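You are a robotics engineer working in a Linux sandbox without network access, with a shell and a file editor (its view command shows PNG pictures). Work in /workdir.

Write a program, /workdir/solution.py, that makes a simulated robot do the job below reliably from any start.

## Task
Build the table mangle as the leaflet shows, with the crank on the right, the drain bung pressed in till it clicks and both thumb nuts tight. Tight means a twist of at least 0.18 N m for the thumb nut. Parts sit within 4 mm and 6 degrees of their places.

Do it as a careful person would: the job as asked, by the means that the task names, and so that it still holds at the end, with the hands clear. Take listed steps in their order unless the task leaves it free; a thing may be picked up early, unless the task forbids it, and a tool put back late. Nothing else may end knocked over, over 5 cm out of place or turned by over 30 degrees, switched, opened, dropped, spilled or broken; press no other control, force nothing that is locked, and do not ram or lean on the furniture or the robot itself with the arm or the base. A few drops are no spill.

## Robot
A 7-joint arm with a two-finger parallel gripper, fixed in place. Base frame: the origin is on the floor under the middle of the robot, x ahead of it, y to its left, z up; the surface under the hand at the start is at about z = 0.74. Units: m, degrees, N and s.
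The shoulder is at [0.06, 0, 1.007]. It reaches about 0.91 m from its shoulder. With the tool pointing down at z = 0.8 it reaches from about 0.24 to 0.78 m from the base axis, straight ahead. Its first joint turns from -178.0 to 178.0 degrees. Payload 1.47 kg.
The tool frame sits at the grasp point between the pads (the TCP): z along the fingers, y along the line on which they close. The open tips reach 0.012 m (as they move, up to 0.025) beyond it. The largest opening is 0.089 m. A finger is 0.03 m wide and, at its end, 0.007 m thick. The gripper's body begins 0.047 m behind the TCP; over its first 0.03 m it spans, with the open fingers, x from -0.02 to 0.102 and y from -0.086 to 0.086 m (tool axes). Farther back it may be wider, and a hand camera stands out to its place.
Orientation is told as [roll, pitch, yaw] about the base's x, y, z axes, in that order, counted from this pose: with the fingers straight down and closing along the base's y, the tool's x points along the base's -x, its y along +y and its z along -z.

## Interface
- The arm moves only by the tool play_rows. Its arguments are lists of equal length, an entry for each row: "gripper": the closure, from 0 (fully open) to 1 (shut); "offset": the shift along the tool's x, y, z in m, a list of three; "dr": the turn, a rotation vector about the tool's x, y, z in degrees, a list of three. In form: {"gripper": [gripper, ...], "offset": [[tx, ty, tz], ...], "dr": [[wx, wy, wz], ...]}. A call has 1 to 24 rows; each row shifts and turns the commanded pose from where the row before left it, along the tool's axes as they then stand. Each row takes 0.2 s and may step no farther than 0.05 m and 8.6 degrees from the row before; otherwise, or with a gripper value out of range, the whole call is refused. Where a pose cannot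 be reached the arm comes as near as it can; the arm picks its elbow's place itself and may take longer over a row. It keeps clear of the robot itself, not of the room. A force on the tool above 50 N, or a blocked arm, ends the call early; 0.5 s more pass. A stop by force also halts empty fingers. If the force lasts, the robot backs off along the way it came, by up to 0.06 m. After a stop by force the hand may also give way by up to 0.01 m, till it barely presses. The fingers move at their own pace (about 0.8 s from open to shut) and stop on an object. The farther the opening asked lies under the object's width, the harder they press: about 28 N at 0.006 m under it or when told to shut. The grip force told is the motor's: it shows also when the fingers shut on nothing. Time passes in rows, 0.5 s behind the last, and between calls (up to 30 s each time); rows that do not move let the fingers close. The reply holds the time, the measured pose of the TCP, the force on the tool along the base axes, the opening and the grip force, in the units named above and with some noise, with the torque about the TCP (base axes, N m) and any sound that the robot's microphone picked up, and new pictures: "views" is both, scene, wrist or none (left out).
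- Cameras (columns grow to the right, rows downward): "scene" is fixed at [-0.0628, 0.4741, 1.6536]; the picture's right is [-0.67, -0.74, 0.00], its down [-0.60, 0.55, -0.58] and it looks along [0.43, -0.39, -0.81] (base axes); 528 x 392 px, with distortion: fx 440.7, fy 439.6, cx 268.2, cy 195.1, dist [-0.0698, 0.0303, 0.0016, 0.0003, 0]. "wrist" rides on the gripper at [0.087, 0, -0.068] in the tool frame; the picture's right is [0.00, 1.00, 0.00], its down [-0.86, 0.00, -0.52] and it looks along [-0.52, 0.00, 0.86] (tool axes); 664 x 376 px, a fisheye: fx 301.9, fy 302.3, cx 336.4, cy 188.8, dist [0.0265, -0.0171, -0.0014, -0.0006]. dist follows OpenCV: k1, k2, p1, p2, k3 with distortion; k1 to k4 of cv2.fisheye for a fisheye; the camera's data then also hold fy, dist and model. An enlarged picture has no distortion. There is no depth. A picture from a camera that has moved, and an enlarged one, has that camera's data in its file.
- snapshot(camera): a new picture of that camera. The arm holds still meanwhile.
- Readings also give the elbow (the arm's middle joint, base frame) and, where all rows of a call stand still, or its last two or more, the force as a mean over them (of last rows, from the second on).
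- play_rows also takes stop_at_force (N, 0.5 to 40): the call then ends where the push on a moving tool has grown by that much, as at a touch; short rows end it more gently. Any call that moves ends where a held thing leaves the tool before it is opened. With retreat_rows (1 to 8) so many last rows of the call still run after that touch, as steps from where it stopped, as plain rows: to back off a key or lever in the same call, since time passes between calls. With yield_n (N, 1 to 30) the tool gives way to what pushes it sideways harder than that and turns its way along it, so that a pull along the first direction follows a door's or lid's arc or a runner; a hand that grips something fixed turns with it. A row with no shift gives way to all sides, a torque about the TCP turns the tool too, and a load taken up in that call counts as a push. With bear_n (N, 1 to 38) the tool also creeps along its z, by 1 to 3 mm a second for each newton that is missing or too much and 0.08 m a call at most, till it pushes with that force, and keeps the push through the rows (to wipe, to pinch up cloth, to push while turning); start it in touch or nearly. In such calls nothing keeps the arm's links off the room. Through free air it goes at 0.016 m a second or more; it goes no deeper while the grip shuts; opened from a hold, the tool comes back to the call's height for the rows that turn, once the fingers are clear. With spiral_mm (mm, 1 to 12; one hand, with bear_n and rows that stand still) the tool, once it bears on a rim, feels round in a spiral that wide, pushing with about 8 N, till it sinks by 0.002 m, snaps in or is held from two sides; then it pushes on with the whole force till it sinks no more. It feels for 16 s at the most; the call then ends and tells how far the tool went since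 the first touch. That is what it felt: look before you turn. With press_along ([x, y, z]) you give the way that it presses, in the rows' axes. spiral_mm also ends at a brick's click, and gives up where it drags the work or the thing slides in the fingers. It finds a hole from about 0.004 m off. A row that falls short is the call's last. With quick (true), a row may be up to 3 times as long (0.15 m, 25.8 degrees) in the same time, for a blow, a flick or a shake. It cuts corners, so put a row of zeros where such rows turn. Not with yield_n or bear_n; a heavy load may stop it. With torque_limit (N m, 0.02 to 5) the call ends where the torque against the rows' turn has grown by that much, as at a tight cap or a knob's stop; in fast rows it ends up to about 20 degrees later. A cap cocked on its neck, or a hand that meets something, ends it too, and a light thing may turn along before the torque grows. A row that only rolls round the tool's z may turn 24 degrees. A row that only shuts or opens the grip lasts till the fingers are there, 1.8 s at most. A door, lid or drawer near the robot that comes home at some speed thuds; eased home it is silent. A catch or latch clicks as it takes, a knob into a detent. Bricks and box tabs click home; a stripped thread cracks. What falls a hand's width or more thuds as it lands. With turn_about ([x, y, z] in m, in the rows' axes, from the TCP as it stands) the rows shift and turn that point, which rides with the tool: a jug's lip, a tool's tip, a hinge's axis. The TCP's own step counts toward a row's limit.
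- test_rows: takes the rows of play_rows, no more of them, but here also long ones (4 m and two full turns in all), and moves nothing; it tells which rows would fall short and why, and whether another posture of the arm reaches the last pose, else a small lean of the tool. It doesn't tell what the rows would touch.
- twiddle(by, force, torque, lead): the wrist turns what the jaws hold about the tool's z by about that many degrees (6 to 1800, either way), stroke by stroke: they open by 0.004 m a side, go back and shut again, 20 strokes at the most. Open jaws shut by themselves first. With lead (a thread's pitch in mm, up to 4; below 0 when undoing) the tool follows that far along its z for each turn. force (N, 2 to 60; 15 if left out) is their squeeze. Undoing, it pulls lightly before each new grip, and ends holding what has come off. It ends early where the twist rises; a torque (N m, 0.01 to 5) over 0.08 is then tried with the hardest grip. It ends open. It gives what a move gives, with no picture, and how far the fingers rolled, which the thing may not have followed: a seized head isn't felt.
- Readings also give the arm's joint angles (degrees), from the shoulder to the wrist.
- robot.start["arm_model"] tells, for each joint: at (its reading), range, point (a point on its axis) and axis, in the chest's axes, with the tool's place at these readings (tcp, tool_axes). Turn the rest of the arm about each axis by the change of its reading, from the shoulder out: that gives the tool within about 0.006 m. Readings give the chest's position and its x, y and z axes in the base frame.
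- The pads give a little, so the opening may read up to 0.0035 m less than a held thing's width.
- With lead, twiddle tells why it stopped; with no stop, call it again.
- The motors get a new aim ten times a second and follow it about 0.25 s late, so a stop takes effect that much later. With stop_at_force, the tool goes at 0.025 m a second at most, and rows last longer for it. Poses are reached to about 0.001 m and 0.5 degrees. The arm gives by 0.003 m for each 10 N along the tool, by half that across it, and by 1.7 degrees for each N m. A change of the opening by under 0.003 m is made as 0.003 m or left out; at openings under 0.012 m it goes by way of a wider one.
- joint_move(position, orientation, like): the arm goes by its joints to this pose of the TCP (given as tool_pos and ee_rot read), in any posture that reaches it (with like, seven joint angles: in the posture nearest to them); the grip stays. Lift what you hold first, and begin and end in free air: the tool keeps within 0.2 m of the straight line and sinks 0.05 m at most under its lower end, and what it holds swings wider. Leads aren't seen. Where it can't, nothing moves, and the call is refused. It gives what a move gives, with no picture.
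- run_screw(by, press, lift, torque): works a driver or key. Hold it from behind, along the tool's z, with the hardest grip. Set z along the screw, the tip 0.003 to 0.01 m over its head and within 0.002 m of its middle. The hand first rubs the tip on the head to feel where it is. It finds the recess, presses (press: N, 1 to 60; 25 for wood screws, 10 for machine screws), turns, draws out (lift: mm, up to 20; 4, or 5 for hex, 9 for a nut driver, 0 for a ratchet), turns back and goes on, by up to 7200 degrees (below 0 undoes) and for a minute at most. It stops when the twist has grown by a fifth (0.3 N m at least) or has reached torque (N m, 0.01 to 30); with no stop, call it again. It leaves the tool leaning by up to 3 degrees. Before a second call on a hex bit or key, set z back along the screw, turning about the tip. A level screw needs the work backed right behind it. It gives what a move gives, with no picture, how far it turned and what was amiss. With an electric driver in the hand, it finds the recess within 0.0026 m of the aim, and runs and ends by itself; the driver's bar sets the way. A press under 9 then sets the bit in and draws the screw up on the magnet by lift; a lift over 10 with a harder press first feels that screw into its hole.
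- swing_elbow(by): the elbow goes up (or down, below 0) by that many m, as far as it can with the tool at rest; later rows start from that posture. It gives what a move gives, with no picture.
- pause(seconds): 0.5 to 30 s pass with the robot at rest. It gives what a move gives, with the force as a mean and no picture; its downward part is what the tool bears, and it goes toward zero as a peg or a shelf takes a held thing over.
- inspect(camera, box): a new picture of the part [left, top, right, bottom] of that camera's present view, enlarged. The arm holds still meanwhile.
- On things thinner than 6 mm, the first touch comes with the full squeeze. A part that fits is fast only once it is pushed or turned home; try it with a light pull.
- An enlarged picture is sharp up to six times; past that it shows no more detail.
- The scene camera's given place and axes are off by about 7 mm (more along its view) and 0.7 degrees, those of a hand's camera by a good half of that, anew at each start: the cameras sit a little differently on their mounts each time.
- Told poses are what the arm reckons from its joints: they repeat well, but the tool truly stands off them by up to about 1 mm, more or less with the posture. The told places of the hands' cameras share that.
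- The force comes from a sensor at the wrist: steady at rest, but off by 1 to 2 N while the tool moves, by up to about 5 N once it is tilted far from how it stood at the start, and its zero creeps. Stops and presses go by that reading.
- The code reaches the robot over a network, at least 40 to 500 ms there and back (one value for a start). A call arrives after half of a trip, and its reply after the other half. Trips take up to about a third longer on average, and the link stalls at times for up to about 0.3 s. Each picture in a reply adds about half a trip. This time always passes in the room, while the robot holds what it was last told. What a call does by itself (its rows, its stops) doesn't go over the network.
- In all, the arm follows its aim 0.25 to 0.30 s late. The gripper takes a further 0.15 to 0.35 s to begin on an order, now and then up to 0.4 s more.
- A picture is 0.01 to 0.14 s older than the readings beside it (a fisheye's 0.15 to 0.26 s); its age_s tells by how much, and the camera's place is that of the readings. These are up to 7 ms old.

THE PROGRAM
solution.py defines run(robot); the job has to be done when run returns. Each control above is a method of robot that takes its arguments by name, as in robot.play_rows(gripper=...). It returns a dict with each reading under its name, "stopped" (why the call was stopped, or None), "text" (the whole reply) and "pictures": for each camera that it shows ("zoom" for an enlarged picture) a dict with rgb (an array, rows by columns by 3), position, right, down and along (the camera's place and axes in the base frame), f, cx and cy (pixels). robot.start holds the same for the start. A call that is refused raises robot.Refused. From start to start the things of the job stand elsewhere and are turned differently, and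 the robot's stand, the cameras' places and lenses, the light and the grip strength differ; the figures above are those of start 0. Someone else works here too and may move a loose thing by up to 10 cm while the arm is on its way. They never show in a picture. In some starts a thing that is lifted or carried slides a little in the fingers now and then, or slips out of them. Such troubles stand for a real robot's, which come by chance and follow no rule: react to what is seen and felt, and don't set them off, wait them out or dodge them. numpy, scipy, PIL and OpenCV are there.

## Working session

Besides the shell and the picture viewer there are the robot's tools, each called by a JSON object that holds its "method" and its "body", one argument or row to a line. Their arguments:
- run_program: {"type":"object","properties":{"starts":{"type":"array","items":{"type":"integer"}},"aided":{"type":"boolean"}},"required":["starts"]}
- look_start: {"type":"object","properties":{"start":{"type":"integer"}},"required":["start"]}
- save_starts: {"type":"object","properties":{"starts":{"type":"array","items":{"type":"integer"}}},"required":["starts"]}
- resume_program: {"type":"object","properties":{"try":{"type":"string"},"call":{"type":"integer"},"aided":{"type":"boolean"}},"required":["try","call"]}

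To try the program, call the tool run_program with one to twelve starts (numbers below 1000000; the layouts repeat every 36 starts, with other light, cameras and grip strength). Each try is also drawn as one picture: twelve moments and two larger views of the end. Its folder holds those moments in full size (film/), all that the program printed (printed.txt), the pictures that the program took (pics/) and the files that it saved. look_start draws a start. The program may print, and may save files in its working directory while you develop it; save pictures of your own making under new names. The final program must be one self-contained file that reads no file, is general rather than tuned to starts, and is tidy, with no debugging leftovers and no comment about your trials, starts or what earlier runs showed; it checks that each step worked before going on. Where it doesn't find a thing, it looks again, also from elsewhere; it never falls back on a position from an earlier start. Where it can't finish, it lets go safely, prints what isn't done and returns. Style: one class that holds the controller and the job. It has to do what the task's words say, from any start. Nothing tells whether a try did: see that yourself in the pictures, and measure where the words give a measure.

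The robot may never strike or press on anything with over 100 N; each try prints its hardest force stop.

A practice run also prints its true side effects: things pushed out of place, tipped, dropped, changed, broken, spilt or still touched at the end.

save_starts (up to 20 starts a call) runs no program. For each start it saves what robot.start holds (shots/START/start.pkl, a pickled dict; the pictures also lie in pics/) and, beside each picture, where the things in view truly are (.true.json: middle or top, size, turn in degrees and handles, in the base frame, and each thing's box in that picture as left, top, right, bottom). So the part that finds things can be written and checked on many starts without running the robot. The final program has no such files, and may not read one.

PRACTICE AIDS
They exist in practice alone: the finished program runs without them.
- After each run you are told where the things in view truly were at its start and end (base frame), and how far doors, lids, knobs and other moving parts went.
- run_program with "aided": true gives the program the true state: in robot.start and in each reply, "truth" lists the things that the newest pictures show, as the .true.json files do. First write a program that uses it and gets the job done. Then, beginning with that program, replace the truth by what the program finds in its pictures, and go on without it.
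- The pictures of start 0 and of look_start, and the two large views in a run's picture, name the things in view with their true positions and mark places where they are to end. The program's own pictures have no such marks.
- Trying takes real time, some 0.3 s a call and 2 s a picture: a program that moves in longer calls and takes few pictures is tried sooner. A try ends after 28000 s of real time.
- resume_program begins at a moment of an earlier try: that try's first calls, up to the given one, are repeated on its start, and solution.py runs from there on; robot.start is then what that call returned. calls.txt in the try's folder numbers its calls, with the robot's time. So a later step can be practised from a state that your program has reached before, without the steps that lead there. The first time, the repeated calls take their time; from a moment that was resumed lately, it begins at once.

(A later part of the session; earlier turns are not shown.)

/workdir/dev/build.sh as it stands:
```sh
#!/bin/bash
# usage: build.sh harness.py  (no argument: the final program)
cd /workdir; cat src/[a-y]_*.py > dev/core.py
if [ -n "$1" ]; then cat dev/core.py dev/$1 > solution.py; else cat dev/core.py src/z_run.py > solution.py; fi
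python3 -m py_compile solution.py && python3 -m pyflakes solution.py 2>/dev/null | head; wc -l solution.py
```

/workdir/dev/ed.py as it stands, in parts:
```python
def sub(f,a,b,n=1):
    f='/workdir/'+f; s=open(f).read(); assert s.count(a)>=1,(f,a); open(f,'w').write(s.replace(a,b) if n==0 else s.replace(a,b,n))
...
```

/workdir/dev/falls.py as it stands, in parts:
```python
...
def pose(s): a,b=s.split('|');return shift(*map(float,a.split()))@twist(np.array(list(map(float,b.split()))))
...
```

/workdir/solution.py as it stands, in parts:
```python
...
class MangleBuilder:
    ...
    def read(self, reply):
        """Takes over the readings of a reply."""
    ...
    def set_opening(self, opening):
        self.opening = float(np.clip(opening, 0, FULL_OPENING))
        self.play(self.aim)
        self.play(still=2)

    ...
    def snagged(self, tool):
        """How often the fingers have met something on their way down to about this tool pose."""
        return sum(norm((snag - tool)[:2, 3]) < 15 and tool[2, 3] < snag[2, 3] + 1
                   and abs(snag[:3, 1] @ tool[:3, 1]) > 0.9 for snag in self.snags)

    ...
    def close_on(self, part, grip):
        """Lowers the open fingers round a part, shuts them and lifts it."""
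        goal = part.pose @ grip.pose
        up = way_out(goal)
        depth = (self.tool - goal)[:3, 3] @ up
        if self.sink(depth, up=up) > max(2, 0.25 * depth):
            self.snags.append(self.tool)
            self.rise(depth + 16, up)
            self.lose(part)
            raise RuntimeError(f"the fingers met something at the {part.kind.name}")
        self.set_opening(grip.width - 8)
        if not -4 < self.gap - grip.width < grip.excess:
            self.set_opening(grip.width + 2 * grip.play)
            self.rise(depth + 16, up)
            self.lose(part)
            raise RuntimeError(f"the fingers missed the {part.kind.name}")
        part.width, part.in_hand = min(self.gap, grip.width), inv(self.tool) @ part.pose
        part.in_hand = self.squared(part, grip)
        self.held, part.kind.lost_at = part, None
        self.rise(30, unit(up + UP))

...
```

```bash
cd /workdir; sed -n '848,1000p' src/e_class.py; sed -n '116,270p' src/f_job.py; grep -n -i "bar" src/b_models.py src/c_vision.py src/d_arm.py src/a_geometry.py | cut -c1-200
```

```text
        self.close_on(guard, plan.grip)
        return plan

    def loose(self, kind):
        """The known parts of the kind that are not yet fitted."""
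        return [part for part in self.parts if part.kind is kind and not part.placed]

    def fetch(self, kind, seat, aims, grips, most_lift):
        """Finds a loose part of the kind and takes it in a grip that suits one of the aims."""
        for _ in range(8):
            if self.missing(kind):
                self.find_parts()
            if not self.loose(kind):
                raise RuntimeError(f"the {kind.name} was not found")
            count = len(self.parts)
            for part in self.loose(kind):
                if part.fallen:
                    self.examine(part)
            if len(self.parts) == count:
                middles = [apply(part.pose, kind.model.middle) for part in self.loose(kind)]
                self.review(self.look(np.mean(middles, axis=0)))
            if len(self.parts) < count:
                self.find_parts(sweeps=2)
                continue
            if kind.flip is not None:
                self.tell_ends(self.loose(kind)[0])
            sure = [part for part in self.loose(kind) if kind.name != "nut" or part.pose[2, 2] > 0.97]
            plan = sure and self.plan(sure, aims, grips, most_lift)
            if plan:
                self.pick(plan)
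                return plan
            part = self.loose(kind)[0]
            off = apply(part.pose, kind.core) - apply(self.frame @ seat, kind.core)
            jammed = norm(off[:2]) < 10 and part.pose[2, 2] > 0.95
            if kind.name == "guard" and self.rails and (part.pose[2, 2] < 0.8 or jammed and self.attempt % 2):
                if plan := self.raise_guard(part, aims):
                    return plan
            elif jammed:
                self.shove(part, self.plan_press(part))
            else:
                self.move_aside(part, grips)
        raise RuntimeError(f"the {kind.name} could not be taken")

    def line_up(self):
        """Measures the held part and the frame under it in one picture."""
        part = self.held
        view = self.picture(apply(self.tool @ part.in_hand, part.kind.model.middle) - 10 * UP,
                            part.kind.model.radius + 30)
        self.check_hold(view)
        self.check_frame(view, 20 if part.kind.name == "nut" else 80)

    def insert(self, plan, entry, slack=1.5, force=6.0, margin=20.0):
        """Lowers the held part to within the slack of its seat, which it first can touch from the entry height."""
        part = plan.part
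        self.bring(within_reach(shift(z=entry + 14) @ self.frame @ plan.seat @ inv(part.in_hand)), margin)
        for aside in SECOND_TRIES:
            self.line_up()
            goal = self.frame @ shift(*aside) @ plan.seat @ inv(part.in_hand)
            self.settle(shift(z=entry + 3) @ goal, 0.45)
            self.sink(self.tool[2, 3] - goal[2, 3] - (plan.lift or -2), force)
            if slack < self.tool[2, 3] - goal[2, 3] < slack + 4:
                self.bear(force)
            if self.tool[2, 3] - goal[2, 3] < slack:
                return
            self.move(shift(z=goal[2, 3] + entry + 14 - self.aim[2, 3]) @ self.aim, pace=10, still=3)
        raise RuntimeError(f"the {part.kind.name} does not go in")

    def release(self, plan, rise):
        """Leaves the held part at its seat and draws the hand up."""
        self.let_go(plan.grip.width + 2 * plan.grip.play, rise)
        plan.part.pose, plan.part.placed = self.frame @ plan.seat, True

    def seated(self, kind, seat):
        """The part of the kind that is taken to be at the seat, if there is one."""
        spot = apply(self.frame @ seat, kind.core)
        return next((part for part in self.parts
                     if part.kind is kind and norm(apply(part.pose, kind.core) - spot) < 12), None)

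    def sight_seat(self, kind, seat):
        """Looks at a seat and measures a part of the kind there. A crank may point any way."""
        view = self.look(apply(self.frame @ seat, kind.model.middle), -85 * int(seat[0, 3] / POST_X), 5,
                         220 + kind.model.radius, 45 + kind.model.radius, insist=kind.name == "guard")
        self.check_frame(view)
        place, blockers = self.frame @ seat, self.things(self.seated(kind, seat))
        guesses = [search(kind.model, place @ spin("x", roll), [view], (2, 2, 0, 0, 0, 1), blockers, paint=kind.paint)
                   for roll in range(0, 360, 12 if kind.name == "crank roller" else 360)]
        pose, score = max(guesses, key=lambda guess: guess[1])
        found = fit(kind.model, pose, [view], (1, 1, 0.5, 0.5, 0.5, 0.5), blockers)
        found.off, found.merit = norm(apply(found.pose - place, kind.core)), score * found.support
        if kind.name == "spring":
            found.merit = coiling([view], place, blockers)
        if kind.name == "pan":
            found.merit = min(found.merit, search(kind.mark, found.pose, [view], (1, 1, 0, 0, 0, 0), blockers)[1])
        return found

    def check_seat(self, kind, seat):
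        """Gives the part of the kind that is seen to sit at the seat, if one does."""
        found, part = self.sight_seat(kind, seat), self.seated(kind, seat)
        least_merit, most_off = {"pan": (0.4, 2.2), "bung": (0.4, 5.5), "spring": (0.35, 6)}.get(kind.name, (0.4, 3))
        if found.merit > least_merit and found.off < most_off:
            self.forget(part)
            kind.lost_at = None
            self.parts.append(Record(kind=kind, pose=found.pose if kind.name == "pan" else self.frame @ seat,
                                     placed=True))
            return self.parts[-1]
        if part and part.placed:
            self.lose(part)
        return None

    def install(self, name, seat, grips, put, most_lift=0.0, aims=None):
        """Gets a part of that name onto its seat by means of put, unless it is seen there already.

        aims are the poses that the hand has to be able to hold it in, if not the seat itself.
        """
        kind = self.kinds[name]
        part = (self.missing(kind) or self.seated(kind, seat)) and self.check_seat(kind, seat)
        if not part:
            put(self.fetch(kind, seat, aims or [seat], grips, most_lift))
            part = self.check_seat(kind, seat)
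        if not part:
            raise RuntimeError(f"the {name} is not in its place")
        return part

    def put_back(self):
        """Sets the held part down where it came from; if the arm cannot get there, on what is under it."""
        part = self.held
        try:
            self.set_down(part.home)
        except RuntimeError:
            if self.held is not part:
                raise
            self.sink(lowest_point(self.bodies(self.tool)) - BOARD_HEIGHT + 12, force=4)
            self.let_go(self.gap + 8, 45)
            self.lose(part)

    def clear_hand(self):
        """Puts back what the hand holds and straightens the arm over the table."""
        self.aim = self.tool
        if self.held:
            self.put_back()
        self.play(within_reach(shift(z=40) @ self.tool), pace=10)
        self.get_ready(bearing_of(self.frame[:3, 3]))

    def fit_spring(self, side):
        grips = [grip_of((x, 0, 16.5), 0, lean, 15.6, 3, abs(x) / 4) for x, lean in product((0, -5, 5), (0, -8, 8))]
        self.fit_plainly("spring", shift(side * POST_X, 0, 148), grips, POST_TOP - 148, most_lift=7.7)

    def fit_bar(self):
        grips = [grip_of((x, 0, z + abs(lean) / 4), 0, lean, 56, 4, abs(x) / 5 + (z + 5) / 2)
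                 for x, z, lean in product((0, 15, -15, 30, -30), (-5, 2), range(-40, 41, 10))]
        self.fit_plainly("bar", shift(z=POST_TOP), grips, STUD_TOP - POST_TOP)

    def fit_nut(self, side):
        """Sets a nut on its stud, unless an earlier try has left one there, and turns it tight."""
        kind, seat = self.kinds["nut"], shift(side * POST_X, side * STUD_Y, POST_TOP + 12)
        grips = [grip_of((0, 0, 4), 0, 0, 29.5, play, 4 - play) for play in (4, 2.5)]
        nut = earlier = self.seated(kind, seat)
        if earlier:
            self.reach_round(nut, self.frame @ shift(z=3) @ seat, grips[0])
        else:
            self.insert(self.fetch(kind, seat, [shift(z=7) @ seat], grips, 0), STUD_TOP - 190, 2)
            nut, self.held = self.held, None
        nut.pose, nut.placed = self.frame @ seat, True
        try:
            self.tighten(nut, grips[0].width)
        finally:
            self.let_go(grips[0].width + 12, 40)
        found = self.sight_seat(kind, seat)
        if not earlier and (found.merit < 0.18 or found.off > 2.5):
            raise RuntimeError("the nut is not seen to be down on the bar")

    def reach_round(self, nut, pose, grip):
        """Lowers the open fingers round a nut that is on its stud."""
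        goal = min((twin @ grip.pose for twin in twins(nut.kind, pose)), key=lambda tool: effort(tool) + self.whim())
        self.opening = grip.width + 4 * grip.play
        self.travel(shift(z=30) @ goal)
        self.settle(shift(z=22) @ goal)
        self.sink(22)

    def tighten(self, nut, width):
        """Turns the nut between the fingers till it is tight."""
        self.set_opening(width - 8)
        if abs(self.gap - width) > 4:
            self.lose(nut)
            raise RuntimeError("the nut is not on its stud")
        for _ in range(5):
            self.read(self.robot.twiddle(by=1800, force=15, torque=NUT_TWIST, lead=1.0))
            self.aim, self.opening = self.tool, self.gap
            if "torque asked for" in str(self.reply["stopped"]):
                return
            if "no room" in str(self.reply["stopped"]):
                break
        raise RuntimeError("the nut is not tight yet")

    def guard_tool(self, plan, x, y, z, lean, drawn=0.0):
        """The tool pose with the guard's foot at x, y, z from the slot, leaning back; drawn moves the hand up it."""
        guard = shift(x, SLOT_Y + y, z) @ spin("x", -lean) @ shift(z=drawn) @ inv(GUARD_BEHIND) @ plan.seat
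        return self.frame @ guard @ inv(plan.part.in_hand)

    def enter_slot(self, plan):
        """Feels the guard's foot into its sockets and gives where. The torque tells which end stands on a wall."""
        x = 0.0
        for y in (0, 0, 0, 1, -1, 0, 1, -1, 0, 0):
            self.move(self.guard_tool(plan, x, 2, 53, 15), pace=10, still=3)
            self.line_up()
            self.settle(self.guard_tool(plan, x, y, 44, 14), 0.35)
            unloaded = self.torque
            for down in (0.55, 0.87, 1):
                goal = self.guard_tool(plan, x, y - 0.7 * down, 44 - 11 * down, 14 - 2.5 * down)
                stopped = self.play(goal, pace=2, still=1, stop_at_force=7)
                self.check_load()
                if stopped or self.tool[2, 3] > goal[2, 3] + 1.3:
                    x += 1.2 * np.sign((self.torque - unloaded) @ self.frame[:3, 1]) * (down > 0.6 or y == 0)
                    break
            else:
                return x, y
        raise RuntimeError("the guard does not go in")

    def fit_guard(self):
        """The bar is in an upright hand's way, so the guard enters leaning back and slides home."""
        def slip_in(plan):
            for x in ((inv(self.frame) @ self.tool @ plan.part.in_hand)[0, 3], 0):
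                self.travel(self.guard_tool(plan, x, 26, 56, 15), margin=12)
            x, y = self.enter_slot(plan)
            self.held = None
            self.set_opening(12)
            plan.part.pose, plan.part.placed = self.frame @ seat, True
            drawn = 50 - apply(inv(plan.part.in_hand), [0, 0, tip_reach(self.gap)])[2]
            self.play(self.guard_tool(plan, x, y - 1, 33, 14, drawn), self.guard_tool(plan, x, y - 18, 35.5, 22, drawn),
                      pace=3, still=3, stop_at_force=5)
            self.move(self.guard_tool(plan, x, y + 5, 80, 22, drawn), pace=10)

        seat = shift(0, SLOT_Y, 13)
        grips = [grip_of((x, 0, 35), 0, lean, 5, 3.5, abs(x) / 10)
                 for x, lean in product((0, 25, -25), range(-20, 21, 10))]
        self.install("guard", seat, grips, slip_in, aims=[GUARD_BEHIND])

    def steps(self):
        """The leaflet's steps in their order: what is fitted, by which method and with which arguments."""
        return [("the drip pan", self.fit_pan, ()),
                ("the drain bung", self.fit_bung, ()),
                ("the left bearing", self.fit_bearing, (-1,)),
                ("the right bearing", self.fit_bearing, (1,)),
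                ("the crank roller", self.fit_crank_roller, ()),
                ("the plain roller", self.fit_plain_roller, ()),
                ("the left pressure block", self.fit_block, (-1,)),
                ("the right pressure block", self.fit_block, (1,)),
                ("the left spring", self.fit_spring, (-1,)),
                ("the right spring", self.fit_spring, (1,)),
                ("the top bar", self.fit_bar, ()),
                ("the left thumb nut", self.fit_nut, (-1,)),
                ("the right thumb nut", self.fit_nut, (1,)),
                ("the splash guard", self.fit_guard, ())]

    def persist(self, step, arguments):
        """Does a step, and after trouble puts things in order and does it again."""
        for self.attempt in range(TRIES):
            try:
                if self.attempt:
                    self.clear_hand()
                return step(*arguments)
            except (RuntimeError, self.robot.Refused) as trouble:
                print(f"Trouble: {trouble}.")
        raise RuntimeError("a step went wrong too often")

    def withdraw(self):
        """Leaves the hand empty and high over the table."""
        try:
            self.clear_hand()
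        except (RuntimeError, self.robot.Refused) as trouble:
            print(f"Trouble while withdrawing: {trouble}.")

    def build(self):
        """Does the whole job, or tells what is left of it, and ends with the hand clear."""
        steps = self.steps()
        try:
            self.persist(self.survey, ())
            while steps:
                self.persist(*steps[0][1:])
                del steps[0]
            print("The mangle is built.")
        except (RuntimeError, self.robot.Refused) as trouble:
            print(f"Stopped: {trouble}. Not done: {', '.join(name for name, _, _ in steps)}.")
        finally:
            self.withdraw()
src/b_models.py:88:def bar_solids():
src/b_models.py:141:        "bar": kind(bar_solids(), "copper", 1, (240, 56, 12), 180, [upright, *leaning], (9, 3, 4)),
src/b_models.py:152:             "bar": [(range(-90, 91, 30), [0], [6], across, 56), (range(-90, 91, 45), (-14, 14), [6], upward, 12)],
```

```bash
cd /workdir; ls runs/049_start85/pics | sed -n '1,4p'; ls runs/049_start85/pics | grep -E '^(43[0-9]|44[0-9]|45[01]|67[0-9]|68[0-7])_' | tr '\n' ' '; cat dev/clean.py; sed -n '80,100p;125,175p' src/b_models.py
```

```text
000_scene.json
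000_scene.png
000_wrist.json
000_wrist.png
432_zoom.json 432_zoom.png 434_zoom.json 434_zoom.png 436_zoom.json 436_zoom.png 451_zoom.json 451_zoom.png 670_zoom.json 670_zoom.png 672_zoom.json 672_zoom.png 674_zoom.json 674_zoom.png 686_zoom.json 686_zoom.png exec(open('/workdir/dev/lab.py').read())
def clean(run):
    """builder and picture loader for a run of the clean build"""
    d=glob.glob('/workdir/runs/'+run)[0]
    def load(n,c='zoom'):
        j=json.load(open('%s/pics/%03d_%s.json'%(d,n,c))); j['rgb']=cv2.imread('%s/pics/%03d_%s.png'%(d,n,c))[...,::-1].copy(); return j
    class R: start=pickle.load(open('/workdir/shots/0/start.pkl','rb'))
    b=MangleBuilder(R); nominal=b.camera
    N=sorted(int(os.path.basename(f).split('_')[0]) for f in glob.glob(d+'/pics/*zoom.png'))
    wide=view_of(load(0,'wrist'))
    def view(n,gap=None):
        j=load(n); v=view_of(j); v.rgb=j['rgb']; v.n=n; v.told=v.pose; return v
    b.frame=b.spot_frame(view_of(load(0,'scene')))
    views=[]
    for n in N[:5]:
        views.append(view(n)); v=views[-1]; v.fingers=[(fingers_model(89),v.told@inv(nominal))]
        b.frame,_=search(b.frame_model,b.frame,views,(45,45,0,0,0,5) if len(views)==1 else (10,10,0,0,0,2),paint='red',rounds=6)
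    f=fit(b.frame_model,b.frame,views,(10,10,0.5,0,0,3),reaches=(16,12,9,7,5,4,3,3),mount_doubt=(4,4,8,0.7,0.7,0.7))
    b.frame=f.pose; mount=inv(views[-1].told)@views[-1].pose; print('frame',fmt(b.frame),f.support,'mount',fmt(mount))
    def get(n,gap=24):
        v=view(n); v.pose=v.told@mount; v.tool=v.told@inv(nominal); v.fingers=[(fingers_model(gap),v.tool)]; return v
    return b,get,N
    bend = [(1.3 * np.cos(a), 6.4 + 1.3 * np.sin(a)) for a in np.radians(range(0, 91, 18))]
    return [lathe([(2.2 - h, r) for h, r in bend] + [(19.6 + h, r) for h, r in bend])]


def coil_solids():
    return [lathe(((z, 7.4), (z + 1.4, 7.4))) for z in np.linspace(0.6, 19.8, 8)]


def bar_solids():
    return [block((-120, 120), (-28, 28), (0, 12))] + [
        lathe(((12, 3.75), (12.2, 3.75)), at=(s * POST_X, s * STUD_Y, 0)) for s in SIDES]


def nut_solids():
    return [lathe(((5, 14.55), (16, 14.55))), lathe(((0.2, 7.9), (5, 7.9))),
            lathe(((16, 3.15), (16.2, 3.15))), lathe(((0, 4.1), (0.2, 4.1)))]


def crank_room_solids():
    """Where the crank and the hand that lowers it need the board free."""
    return [block((125, 180), (-25, 85), (0, 80))]
                      core=model.middle, slack=slack, small=max(size) < 40, flip=None, lost_at=None)

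    def rolled(first, last, step):
        return [spin("x", angle) for angle in range(first, last, step)]

    upright, on_side, on_end, upturned = np.eye(4), spin("x", 90), spin("y", 90), spin("x", 180)
    leaning = rolled(-90, 0, 45) + rolled(45, 91, 45)
    kinds = {
        "pan": kind(pan_solids(), "steel", 1, (176, 86, 20), 360, [upright, *leaning], (2, 2, 2)),
        "bung": kind(bung_solids(), "black", 1, (17, 17, 26), 0, [upright, on_end, upturned]),
        "bearing": kind(bearing_solids(), "gold", 2, (25, 28, 26), 180, [upright, on_end, on_side, upturned]),
        "crank roller": kind(crank_roller_solids() + crank_solids(), "cream", 1, (170, 44, 44), 360,
                             rolled(-19, 341, 36), (6, 8, 2)),
        "plain roller": kind(plain_roller_solids(), "slate", 1, (170, 44, 44), 180, [upright], (7, 0, 2)),
        "block": kind(block_solids(), "black", 2, (25, 28, 30), 180, [upright, on_end, on_side, upturned]),
        "spring": kind(spring_solids(), "wire", 2, (16, 16, 21), 0, [upright, on_end]),
        "bar": kind(bar_solids(), "copper", 1, (240, 56, 12), 180, [upright, *leaning], (9, 3, 4)),
        "nut": kind(nut_solids(), "gold", 2, (29, 29, 16), 0, [upright, upturned, on_end]),
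        "guard": kind(guard_solids(), "blue", 1, (170, 5, 60), 180, rolled(0, 180, 30), (2, 5, 1))}
    for name, entry in kinds.items():
        entry.name = name
    kinds["crank roller"].core = np.zeros(3)
    along, across, upward = np.eye(3)
    holds = {"pan": [((0, 26, -26, 55, -55), [0], [10], across, 86), ((0, 45, -45), (-41.8, 41.8), [13], across, 2.5),
                     ((-86.8, 86.8), [0], [13], along, 2.5)],
             "crank roller": [((0, 26, -26, 55), [0], [0], np.zeros(3), 44)],
             "plain roller": [((0, 26, -26, 55, -55), [0], [0], np.zeros(3), 44)],
             "bar": [(range(-90, 91, 30), [0], [6], across, 56), (range(-90, 91, 45), (-14, 14), [6], upward, 12)],
             "guard": [((0, 35, -35, 70, -70), [0], [45], across, 5)]}
    for name, rows in holds.items():
        kinds[name].holds = [(point, way, width) for *places, way, width in rows for point in block(*places)]
    kinds["pan"].flip, kinds["pan"].mark = spin("z", 180), model_of(drain_solids(), 0.7)
    kinds["bung"].flip, kinds["bung"].mark = shift(z=28) @ upturned, kinds["bung"].model
    kinds["spring"].mark = model_of(coil_solids(), 1.5)
    return kinds


def is_lying_spring(kind, pose):
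    return kind.name == "spring" and abs(pose[2, 2]) < 0.7


def end_for_end(kind, pose):
    """The pose turned about the part's middle so that its z points the other way."""
    return pose @ shift(z=2 * kind.model.middle[2]) @ spin("y", 180)


def righted(kind, pose):
    """Of the poses that look alike, the one with the part's y level or its z upward."""
    if kind.name == "plain roller":
        return pose @ spin("x", np.degrees(np.arctan2(-pose[2, 1], pose[2, 2])))
    if kind.period == 0:
```

```bash
cd /workdir; python3 - <<'E'
import cv2,numpy as np
d='runs/049_start85/pics/'
ims=[cv2.resize(cv2.imread(d+'%03d_zoom.png'%n),(600,600)) for n in (434,436,461,463,465,674)]
cv2.imwrite('/tmp/a.png',np.vstack([np.hstack(ims[:3]),np.hstack(ims[3:])]))
E
grep -n "def grip_of" -A14 src/*.py | cut -c1-170; grep -n "def hover_over" -A14 src/*.py | cut -c1-170
```

```text
src/d_arm.py:78:def grip_of(at, heading, lean, width, play, cost=0.0, excess=2.5):
src/d_arm.py-79-    """A way to hold a part: the middle of the finger tips at a point, opening by play a side.
src/d_arm.py-80-
src/d_arm.py-81-    Once they have shut, the opening may exceed the width by the excess.
src/d_arm.py-82-    """
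src/d_arm.py-83-    pose = shift(*at) @ hand_at(heading, lean) @ shift(z=-tip_reach(width))
src/d_arm.py-84-    return Record(pose=pose, width=width, play=play, cost=cost + abs(lean) / 5, excess=excess)
src/d_arm.py-85-
src/d_arm.py-86-
src/d_arm.py-87-def hover_over(kind, pose, grip, height):
src/d_arm.py-88-    """The tool pose on the way to a grip at which the finger tips are that high over the part."""
src/d_arm.py-89-    tool = pose @ grip.pose
src/d_arm.py-90-    up = way_out(tool)
src/d_arm.py-91-    depth = extent(kind.model, pose, up)[1] - extent(fingers_model(round(grip.width)), tool, up)[0]
src/d_arm.py-92-    return shift(*(depth + height) * up) @ tool
src/d_arm.py:87:def hover_over(kind, pose, grip, height):
src/d_arm.py-88-    """The tool pose on the way to a grip at which the finger tips are that high over the part."""
src/d_arm.py-89-    tool = pose @ grip.pose
src/d_arm.py-90-    up = way_out(tool)
src/d_arm.py-91-    depth = extent(kind.model, pose, up)[1] - extent(fingers_model(round(grip.width)), tool, up)[0]
src/d_arm.py-92-    return shift(*(depth + height) * up) @ tool
src/d_arm.py-93-
src/d_arm.py-94-
src/d_arm.py-95-def twins(kind, pose):
src/d_arm.py-96-    """The poses that a part's symmetry makes equal to this one."""
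src/d_arm.py-97-    return [pose @ spin("z", turn) for turn in range(0, 360, kind.period or 15)]
src/d_arm.py-98-
src/d_arm.py-99-
src/d_arm.py-100-def levelled(kind, pose):
src/d_arm.py-101-    """The pose turned the least way that lets the part rest on the board."""
```

View /tmp/a.png

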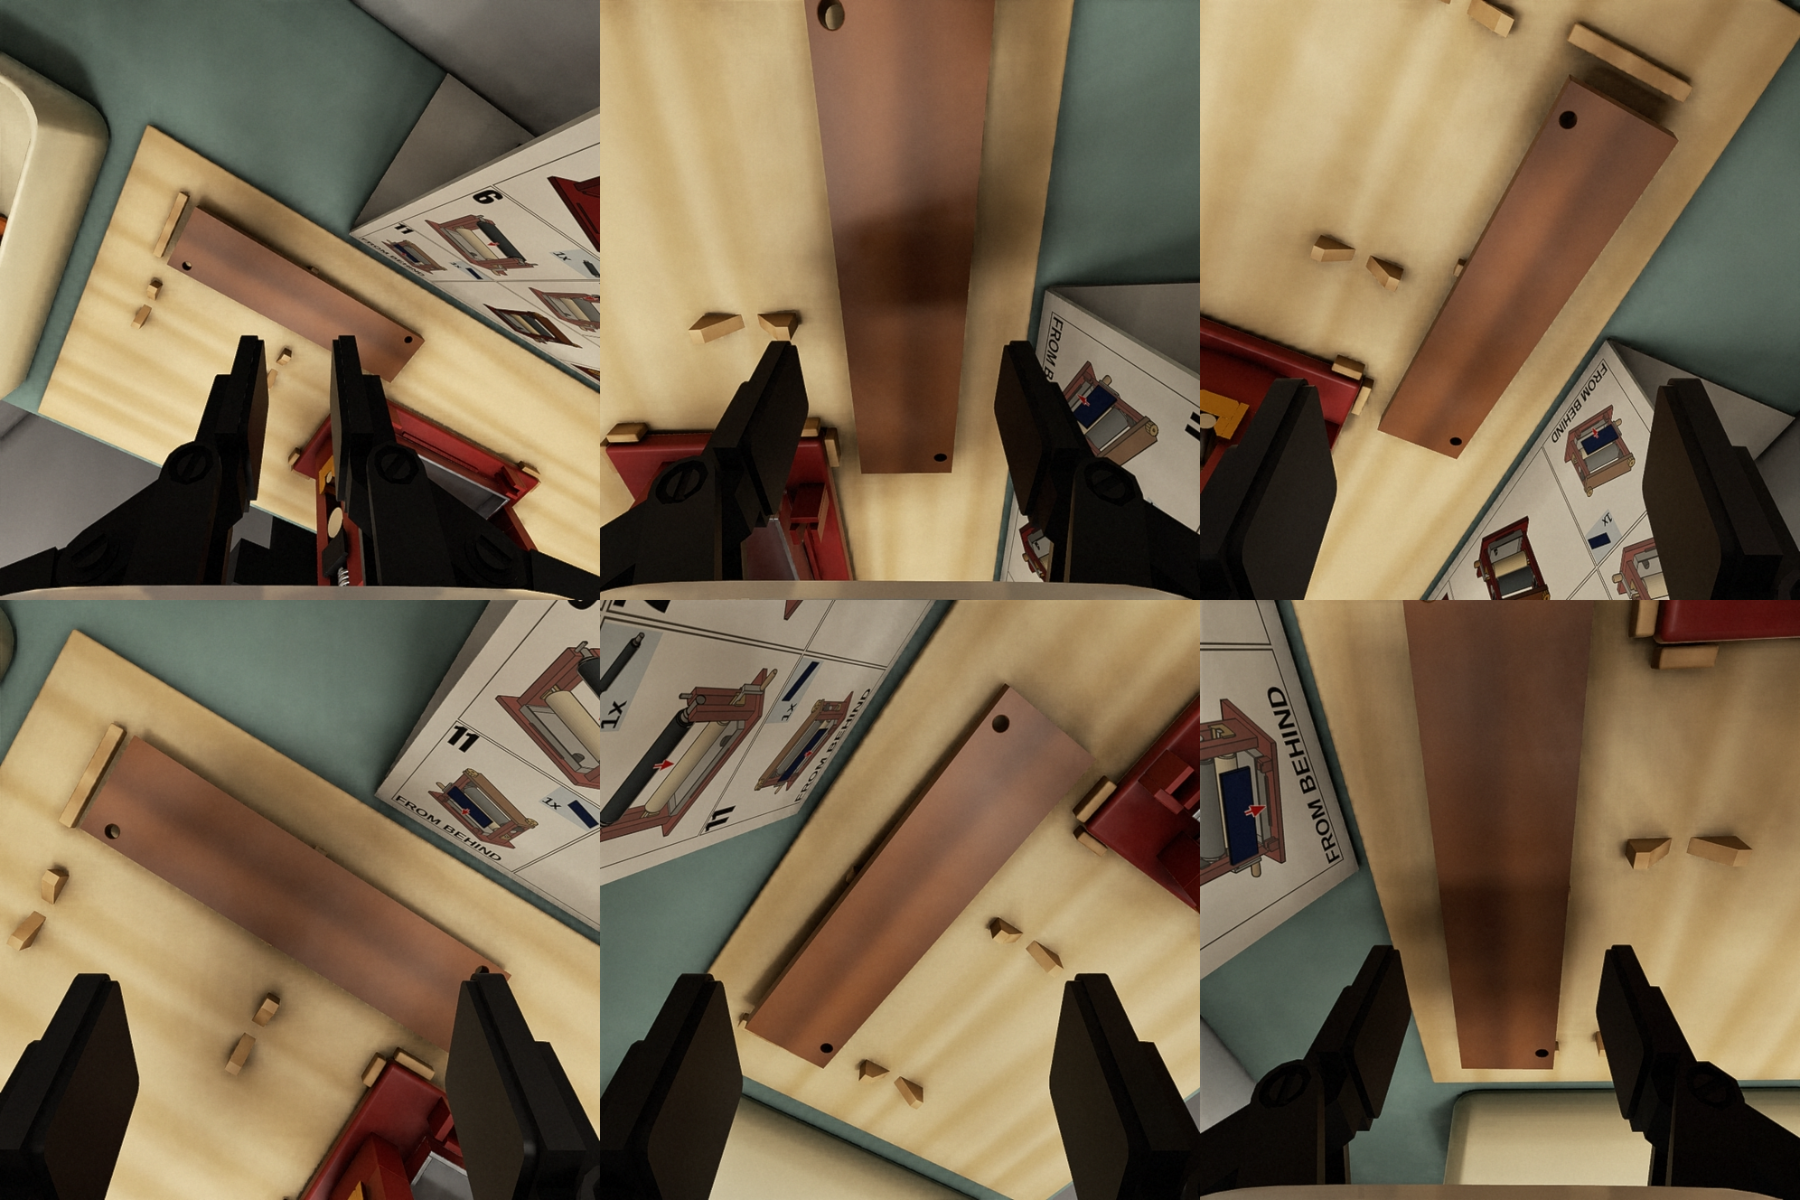

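```bash
cd /workdir; cat dev/ed.py | head -30; cp -r src src_ctx13a; python3 - <<'E'
exec(open('dev/ed.py').read())
sub(E,'''        if not -4 < self.gap - grip.width < grip.excess:
            self.set_opening(grip.width + 2 * grip.play)
''','''        if not -4 < self.gap - grip.width < grip.excess:
            self.snags.append(self.tool)
            self.set_opening(grip.width + 2 * grip.play)
''')
sub(E,'''        """How often the fingers have met something on their way down to about this tool pose."""
        return sum(norm((snag - tool)[:2, 3]) < 15 and''','''        """How often the fingers have met something other than the part at about this tool pose."""
        return sum(norm((snag - tool)[:2, 3]) < 18 and''')
E
dev/build.sh; python3 dev/lint.py; diff dev/clean_049.py solution.py
```

```text
def sub(f,a,b,n=1):
    f='/workdir/'+f; s=open(f).read(); assert s.count(a)>=1,(f,a); open(f,'w').write(s.replace(a,b) if n==0 else s.replace(a,b,n))
def cut(f,a,b,new):
    """replace from the start of a up to the start of b"""
    f='/workdir/'+f; s=open(f).read(); i=s.index(a); j=s.index(b,i+1) if b else len(s); open(f,'w').write(s[:i]+new+s[j:])
A,B,C,D,E,F,H='src/a_geometry.py','src/b_models.py','src/c_vision.py','src/d_arm.py','src/e_class.py','src/f_job.py','dev/h_log.py'
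2092 solution.py
unused globals ['run']
classes ['MangleBuilder']
missing attrs set()
['print(f"Trouble: {trouble}.")', 'print(f"Trouble while withdrawing: {trouble}.")', 'print("The mangle is built.")', 'print(f"Stopped: {trouble}. Not done: {\', \'.join(name for name, _, _ in steps)}.")']
1357,1358c1357,1358
<         """How often the fingers have met something on their way down to about this tool pose."""
<         return sum(norm((snag - tool)[:2, 3]) < 15 and tool[2, 3] < snag[2, 3] + 1
---
>         """How often the fingers have met something other than the part at about this tool pose."""
>         return sum(norm((snag - tool)[:2, 3]) < 18 and tool[2, 3] < snag[2, 3] + 1
1547a1548
>             self.snags.append(self.tool)
```

{"method": "run_program", "body": {
  "starts": [86,87,88,89,90]
}}

```text
start 86: the program ran to its end; ended at 1406 s after 490 calls; force stops 0; side effects: none; picture: runs/050_start86/film.png
truly, at the start (base frame, m): drip pan middle [0.042, 0.636, 0.759], turned -45.0 degrees; crank roller middle [0.418, 0.246, 0.771], turned 45.0 degrees; plain roller middle [0.141, 0.707, 0.776], turned 45.0 degrees; bronze bearing middle [0.442, 0.371, 0.762], turned -45.0 degrees; pressure block middle [0.51, 0.369, 0.765], turned -164.0 degrees; bronze bearing middle [0.465, 0.308, 0.762], turned 26.0 degrees; pressure block middle [0.569, 0.244, 0.765], turned -45.0 degrees; pressure spring middle [0.602, 0.366, 0.76], turned -74.0 degrees; top bar middle [0.194, 0.767, 0.763], turned -45.0 degrees; splash guard middle [0.604, 0.407, 0.779], turned -45.0 degrees; thumb nut middle [0.523, 0.279, 0.757], turned -128.0 degrees; thumb nut middle [0.619, 0.294, 0.757], turned -45.0 degrees; drain bung middle [0.196, 0.425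, 0.757], turned -141.0 degrees
truly, at the end (base frame, m): drip pan middle [0.305, 0.489, 0.773], turned -45.0 degrees; crank roller middle [0.326, 0.471, 0.803], turned 45.0 degrees; plain roller middle [0.304, 0.488, 0.861], turned -135.0 degrees; bronze bearing middle [0.379, 0.414, 0.812], turned -45.0 degrees; pressure block middle [0.378, 0.414, 0.889], turned 135.0 degrees; bronze bearing middle [0.23, 0.563, 0.812], turned -45.0 degrees; pressure block middle [0.23, 0.562, 0.889], turned -45.0 degrees; top bar middle [0.304, 0.489, 0.926], turned -45.0 degrees; splash guard middle [0.344, 0.53, 0.793], turned -45.0 degrees; thumb nut middle [0.215, 0.548, 0.94], turned -143.0 degrees; thumb nut middle [0.393, 0.428, 0.94], turned -59.0 degrees; drain bung middle [0.324, 0.43, 0.776], turned 65.0 degrees; mangle frame middle [0.307, 0.491, 0.846], turned -45.0 degrees; mangle board middle [0.318, 0.502, 0.751], turned -45.0 degrees
Trouble: the pan is not where it was.
Trouble: the bung slipped out of the fingers.
Trouble: the block slipped out of the fingers.
Trouble: the arm fell short.
The mangle is built.

start 87: the program ran to its end; ended at 1310 s after 475 calls; force stops 0; side effects: none; picture: runs/050_start87/film.png
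truly, at the start (base frame, m): drip pan middle [0.113, 0.495, 0.759], turned -45.0 degrees; crank roller middle [0.488, 0.104, 0.771], turned 45.0 degrees; plain roller middle [0.212, 0.566, 0.776], turned 45.0 degrees; bronze bearing middle [0.513, 0.23, 0.762], turned -45.0 degrees; pressure block middle [0.576, 0.122, 0.765], turned -166.0 degrees; pressure spring middle [0.776, 0.199, 0.76], turned 179.0 degrees; bronze bearing middle [0.619, 0.27, 0.762], turned -62.0 degrees; pressure block middle [0.583, 0.239, 0.765], turned 130.0 degrees; pressure spring middle [0.607, 0.178, 0.76], turned -131.0 degrees; top bar middle [0.265, 0.626, 0.763], turned -45.0 degrees; splash guard middle [0.675, 0.265, 0.779], turned -45.0 degrees; thumb nut middle [0.647, 0.195, 0.757], turned -45.0 degrees; thumb nut middle [0.709, 0.161, 0.757], turned 43.0 degrees; drain bung middle [0.236, 0.305, 0.757], turned 114.0 degrees; mangle frame middle [0.378, 0.349, 0.846], turned -45.0 degrees; mangle board middle [0.389, 0.361, 0.751], turned -45.0 degrees
truly, at the end (base frame, m): drip pan middle [0.375, 0.348, 0.773], turned -45.0 degrees; crank roller middle [0.391, 0.328, 0.803], turned -135.0 degrees; plain roller middle [0.375, 0.347, 0.862], turned -135.0 degrees; bronze bearing middle [0.449, 0.272, 0.812], turned -45.0 degrees; pressure block middle [0.301, 0.421, 0.889], turned 135.0 degrees; pressure spring middle [0.449, 0.272, 0.907], turned -160.0 degrees; bronze bearing middle [0.3, 0.421, 0.812], turned -45.0 degrees; pressure block middle [0.449, 0.272, 0.889], turned 135.0 degrees; pressure spring middle [0.3, 0.42, 0.907], turned -108.0 degrees; top bar middle [0.375, 0.347, 0.926], turned -45.0 degrees; splash guard middle [0.416, 0.387, 0.793], turned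 -45.0 degrees; thumb nut middle [0.286, 0.406, 0.94], turned -68.0 degrees; thumb nut middle [0.464, 0.287, 0.94], turned 17.0 degrees; drain bung middle [0.394, 0.289, 0.776], turned 67.0 degrees; mangle frame middle [0.378, 0.349, 0.846], turned -45.0 degrees; mangle board middle [0.389, 0.361, 0.751], turned -45.0 degrees
Trouble: the nut slipped out of the fingers.
Trouble: the nut is not where it was.
The mangle is built.

start 88: the program ran to its end; ended at 1388 s after 495 calls; force stops 0; side effects: none; picture: runs/050_start88/film.png
truly, at the start (base frame, m): drip pan middle [0.28, 0.32, 0.759], turned -90.0 degrees; crank roller middle [0.269, -0.222, 0.771], turned 0.0 degrees; plain roller middle [0.4, 0.3, 0.776], turned 0.0 degrees; bronze bearing middle [0.48, -0.133, 0.762], turned -1.0 degrees; pressure block middle [0.375, -0.27, 0.765], turned -90.0 degrees; pressure spring middle [0.377, -0.122, 0.76], turned 50.0 degrees; bronze bearing middle [0.375, -0.21, 0.762], turned -90.0 degrees; pressure block middle [0.375, -0.33, 0.765], turned -90.0 degrees; pressure spring middle [0.337, -0.29, 0.76], turned 16.0 degrees; top bar middle [0.48, 0.305, 0.763], turned -90.0 degrees; splash guard middle [0.515, -0.24, 0.779], turned -90.0 degrees; thumb nut middle [0.445, -0.233, 0.757], turned 88.0 degrees; thumb nut middle [0.445, -0.33, 0.757], turned -90.0 degrees; drain bung middle [0.241, 0.051, 0.757], turned 120.0 degrees; mangle frame middle [0.364, 0.03, 0.846], turned -90.0 degrees; mangle board middle [0.38, 0.03, 0.751], turned -90.0 degrees
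truly, at the end (base frame, m): drip pan middle [0.361, 0.03, 0.773], turned -89.0 degrees; crank roller middle [0.357, 0.003, 0.803], turned 180.0 degrees; plain roller middle [0.36, 0.029, 0.861], turned 0.0 degrees; bronze bearing middle [0.36, -0.075, 0.812], turned 90.0 degrees; pressure block middle [0.36, -0.075, 0.889], turned -90.0 degrees; pressure spring middle [0.361, 0.136, 0.907], turned 131.0 degrees; bronze bearing middle [0.36, 0.135, 0.812], turned -90.0 degrees; pressure block middle [0.36, 0.135, 0.889], turned -90.0 degrees; pressure spring middle [0.361, -0.074, 0.907], turned 72.0 degrees; top bar middle [0.36, 0.03, 0.926], turned -90.0 degrees; splash guard middle [0.418, 0.029, 0.793], turned -90.0 degrees; thumb nut middle [0.38, -0.075, 0.94], turned 78.0 degrees; thumb nut middle [0.34, 0.135, 0.94], turned -99.0 degrees; drain bung middle [0.334, -0.026, 0.776], turned 41.0 degrees; mangle frame middle [0.364, 0.03, 0.846], turned -90.0 degrees; mangle board middle [0.38, 0.03, 0.751], turned -90.0 degrees
The mangle is built.

start 89: the program ran to its end; ended at 5850 s after 981 calls; force stops 0; side effects: none; picture: runs/050_start89/film.png
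truly, at the start (base frame, m): drip pan middle [0.113, 0.424, 0.759], turned -45.0 degrees; crank roller middle [0.488, 0.034, 0.771], turned 45.0 degrees; plain roller middle [0.212, 0.495, 0.776], turned 45.0 degrees; bronze bearing middle [0.513, 0.159, 0.762], turned -45.0 degrees; pressure block middle [0.597, 0.074, 0.765], turned -45.0 degrees; pressure spring middle [0.532, 0.205, 0.76], turned 9.0 degrees; bronze bearing middle [0.568, 0.151, 0.762], turned 31.0 degrees; pressure block middle [0.64, 0.032, 0.765], turned -45.0 degrees; pressure spring middle [0.605, 0.166, 0.76], turned -45.0 degrees; top bar middle [0.265, 0.555, 0.763], turned -45.0 degrees; splash guard middle [0.675, 0.195, 0.779], turned -45.0 degrees; thumb nut middle [0.641, 0.102, 0.757], turned 125.0 degrees; thumb nut middle [0.713, 0.106, 0.757], turned 60.0 degrees; drain bung middle [0.283, 0.216, 0.757], turned 138.0 degrees; mangle frame middle [0.378, 0.279, 0.846], turned -45.0 degrees
truly, at the end (base frame, m): drip pan middle [0.113, 0.424, 0.759], turned -45.0 degrees; crank roller middle [0.488, 0.034, 0.771], turned 45.0 degrees; plain roller middle [0.212, 0.495, 0.776], turned 45.0 degrees; bronze bearing middle [0.513, 0.159, 0.762], turned -45.0 degrees; pressure block middle [0.597, 0.074, 0.765], turned -45.0 degrees; pressure spring middle [0.532, 0.205, 0.76], turned 9.0 degrees; bronze bearing middle [0.568, 0.151, 0.762], turned 31.0 degrees; pressure block middle [0.64, 0.032, 0.765], turned -45.0 degrees; pressure spring middle [0.605, 0.166, 0.76], turned -45.0 degrees; top bar middle [0.265, 0.555, 0.763], turned -45.0 degrees; splash guard middle [0.675, 0.195, 0.779], turned -45.0 degrees; thumb nut middle [0.641, 0.102, 0.757], turned 125.0 degrees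; thumb nut middle [0.713, 0.106, 0.757], turned 60.0 degrees; drain bung middle [0.283, 0.216, 0.757], turned 138.0 degrees; mangle frame middle [0.378, 0.279, 0.846], turned -45.0 degrees; mangle board middle [0.389, 0.29, 0.751], turned -45.0 degrees
Trouble: the pan was not found.
Trouble: the pan was not found.
Trouble: the pan was not found.
Trouble: the pan was not found.
Trouble: the pan was not found.
Trouble: the pan was not found.
Trouble: the pan was not found.
Trouble: the pan was not found.
Trouble: the pan was not found.
Trouble: the pan was not found.
Trouble: the pan was not found.
Trouble: the pan was not found.
Trouble: the pan was not found.
Trouble: the pan was not found.
Trouble: the pan was not found.
Trouble: the pan was not found.
Stopped: a step went wrong too often. Not done: the drip pan, the drain bung, the left bearing, the right bearing, the crank roller, the plain roller, the left pressure block, the right pressure block, the left spring, the right spring, the top bar, the left thumb nut, the right thumb nut, the splash guard.

start 90: the program ran to its end; ended at 1245 s after 487 calls; force stops 0; side effects: none; picture: runs/050_start90/film.png
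truly, at the start (base frame, m): drip pan middle [0.28, 0.27, 0.759], turned -90.0 degrees; crank roller middle [0.269, -0.272, 0.771], turned 0.0 degrees; plain roller middle [0.4, 0.25, 0.776], turned 0.0 degrees; bronze bearing middle [0.375, -0.2, 0.762], turned -90.0 degrees; pressure block middle [0.368, -0.303, 0.765], turned 81.0 degrees; pressure spring middle [0.416, -0.18, 0.76], turned -143.0 degrees; bronze bearing middle [0.375, -0.26, 0.762], turned -90.0 degrees; pressure block middle [0.375, -0.38, 0.765], turned -90.0 degrees; pressure spring middle [0.422, -0.269, 0.76], turned 43.0 degrees; top bar middle [0.491, 0.242, 0.763], turned 84.0 degrees; splash guard middle [0.515, -0.29, 0.779], turned -90.0 degrees; thumb nut middle [0.478, -0.257, 0.757], turned 115.0 degrees; thumb nut middle [0.467, -0.378, 0.757], turned 24.0 degrees; drain bung middle [0.255, 0.107, 0.757], turned 144.0 degrees; mangle leaflet middle [0.625, -0.02, 0.883], turned -90.0 degrees; mangle frame middle [0.364, -0.02, 0.846], turned -90.0 degrees
truly, at the end (base frame, m): drip pan middle [0.361, -0.02, 0.773], turned -90.0 degrees; crank roller middle [0.357, -0.046, 0.803], turned 180.0 degrees; plain roller middle [0.36, -0.021, 0.861], turned 0.0 degrees; bronze bearing middle [0.359, -0.125, 0.812], turned -90.0 degrees; pressure block middle [0.36, -0.125, 0.889], turned 90.0 degrees; pressure spring middle [0.36, -0.125, 0.907], turned 112.0 degrees; bronze bearing middle [0.36, 0.085, 0.812], turned -90.0 degrees; pressure block middle [0.36, 0.085, 0.889], turned -90.0 degrees; pressure spring middle [0.361, 0.084, 0.907], turned 81.0 degrees; top bar middle [0.36, -0.02, 0.926], turned 90.0 degrees; splash guard middle [0.418, -0.021, 0.793], turned -90.0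 degrees; thumb nut middle [0.38, -0.125, 0.94], turned 92.0 degrees; thumb nut middle [0.34, 0.085, 0.94], turned -2.0 degrees; drain bung middle [0.333, -0.075, 0.776], turned 42.0 degrees; mangle frame middle [0.364, -0.02, 0.846], turned -90.0 degrees; mangle board middle [0.38, -0.02, 0.751], turned -90.0 degrees
Trouble: the bar slipped out of the fingers.
The mangle is built.
```

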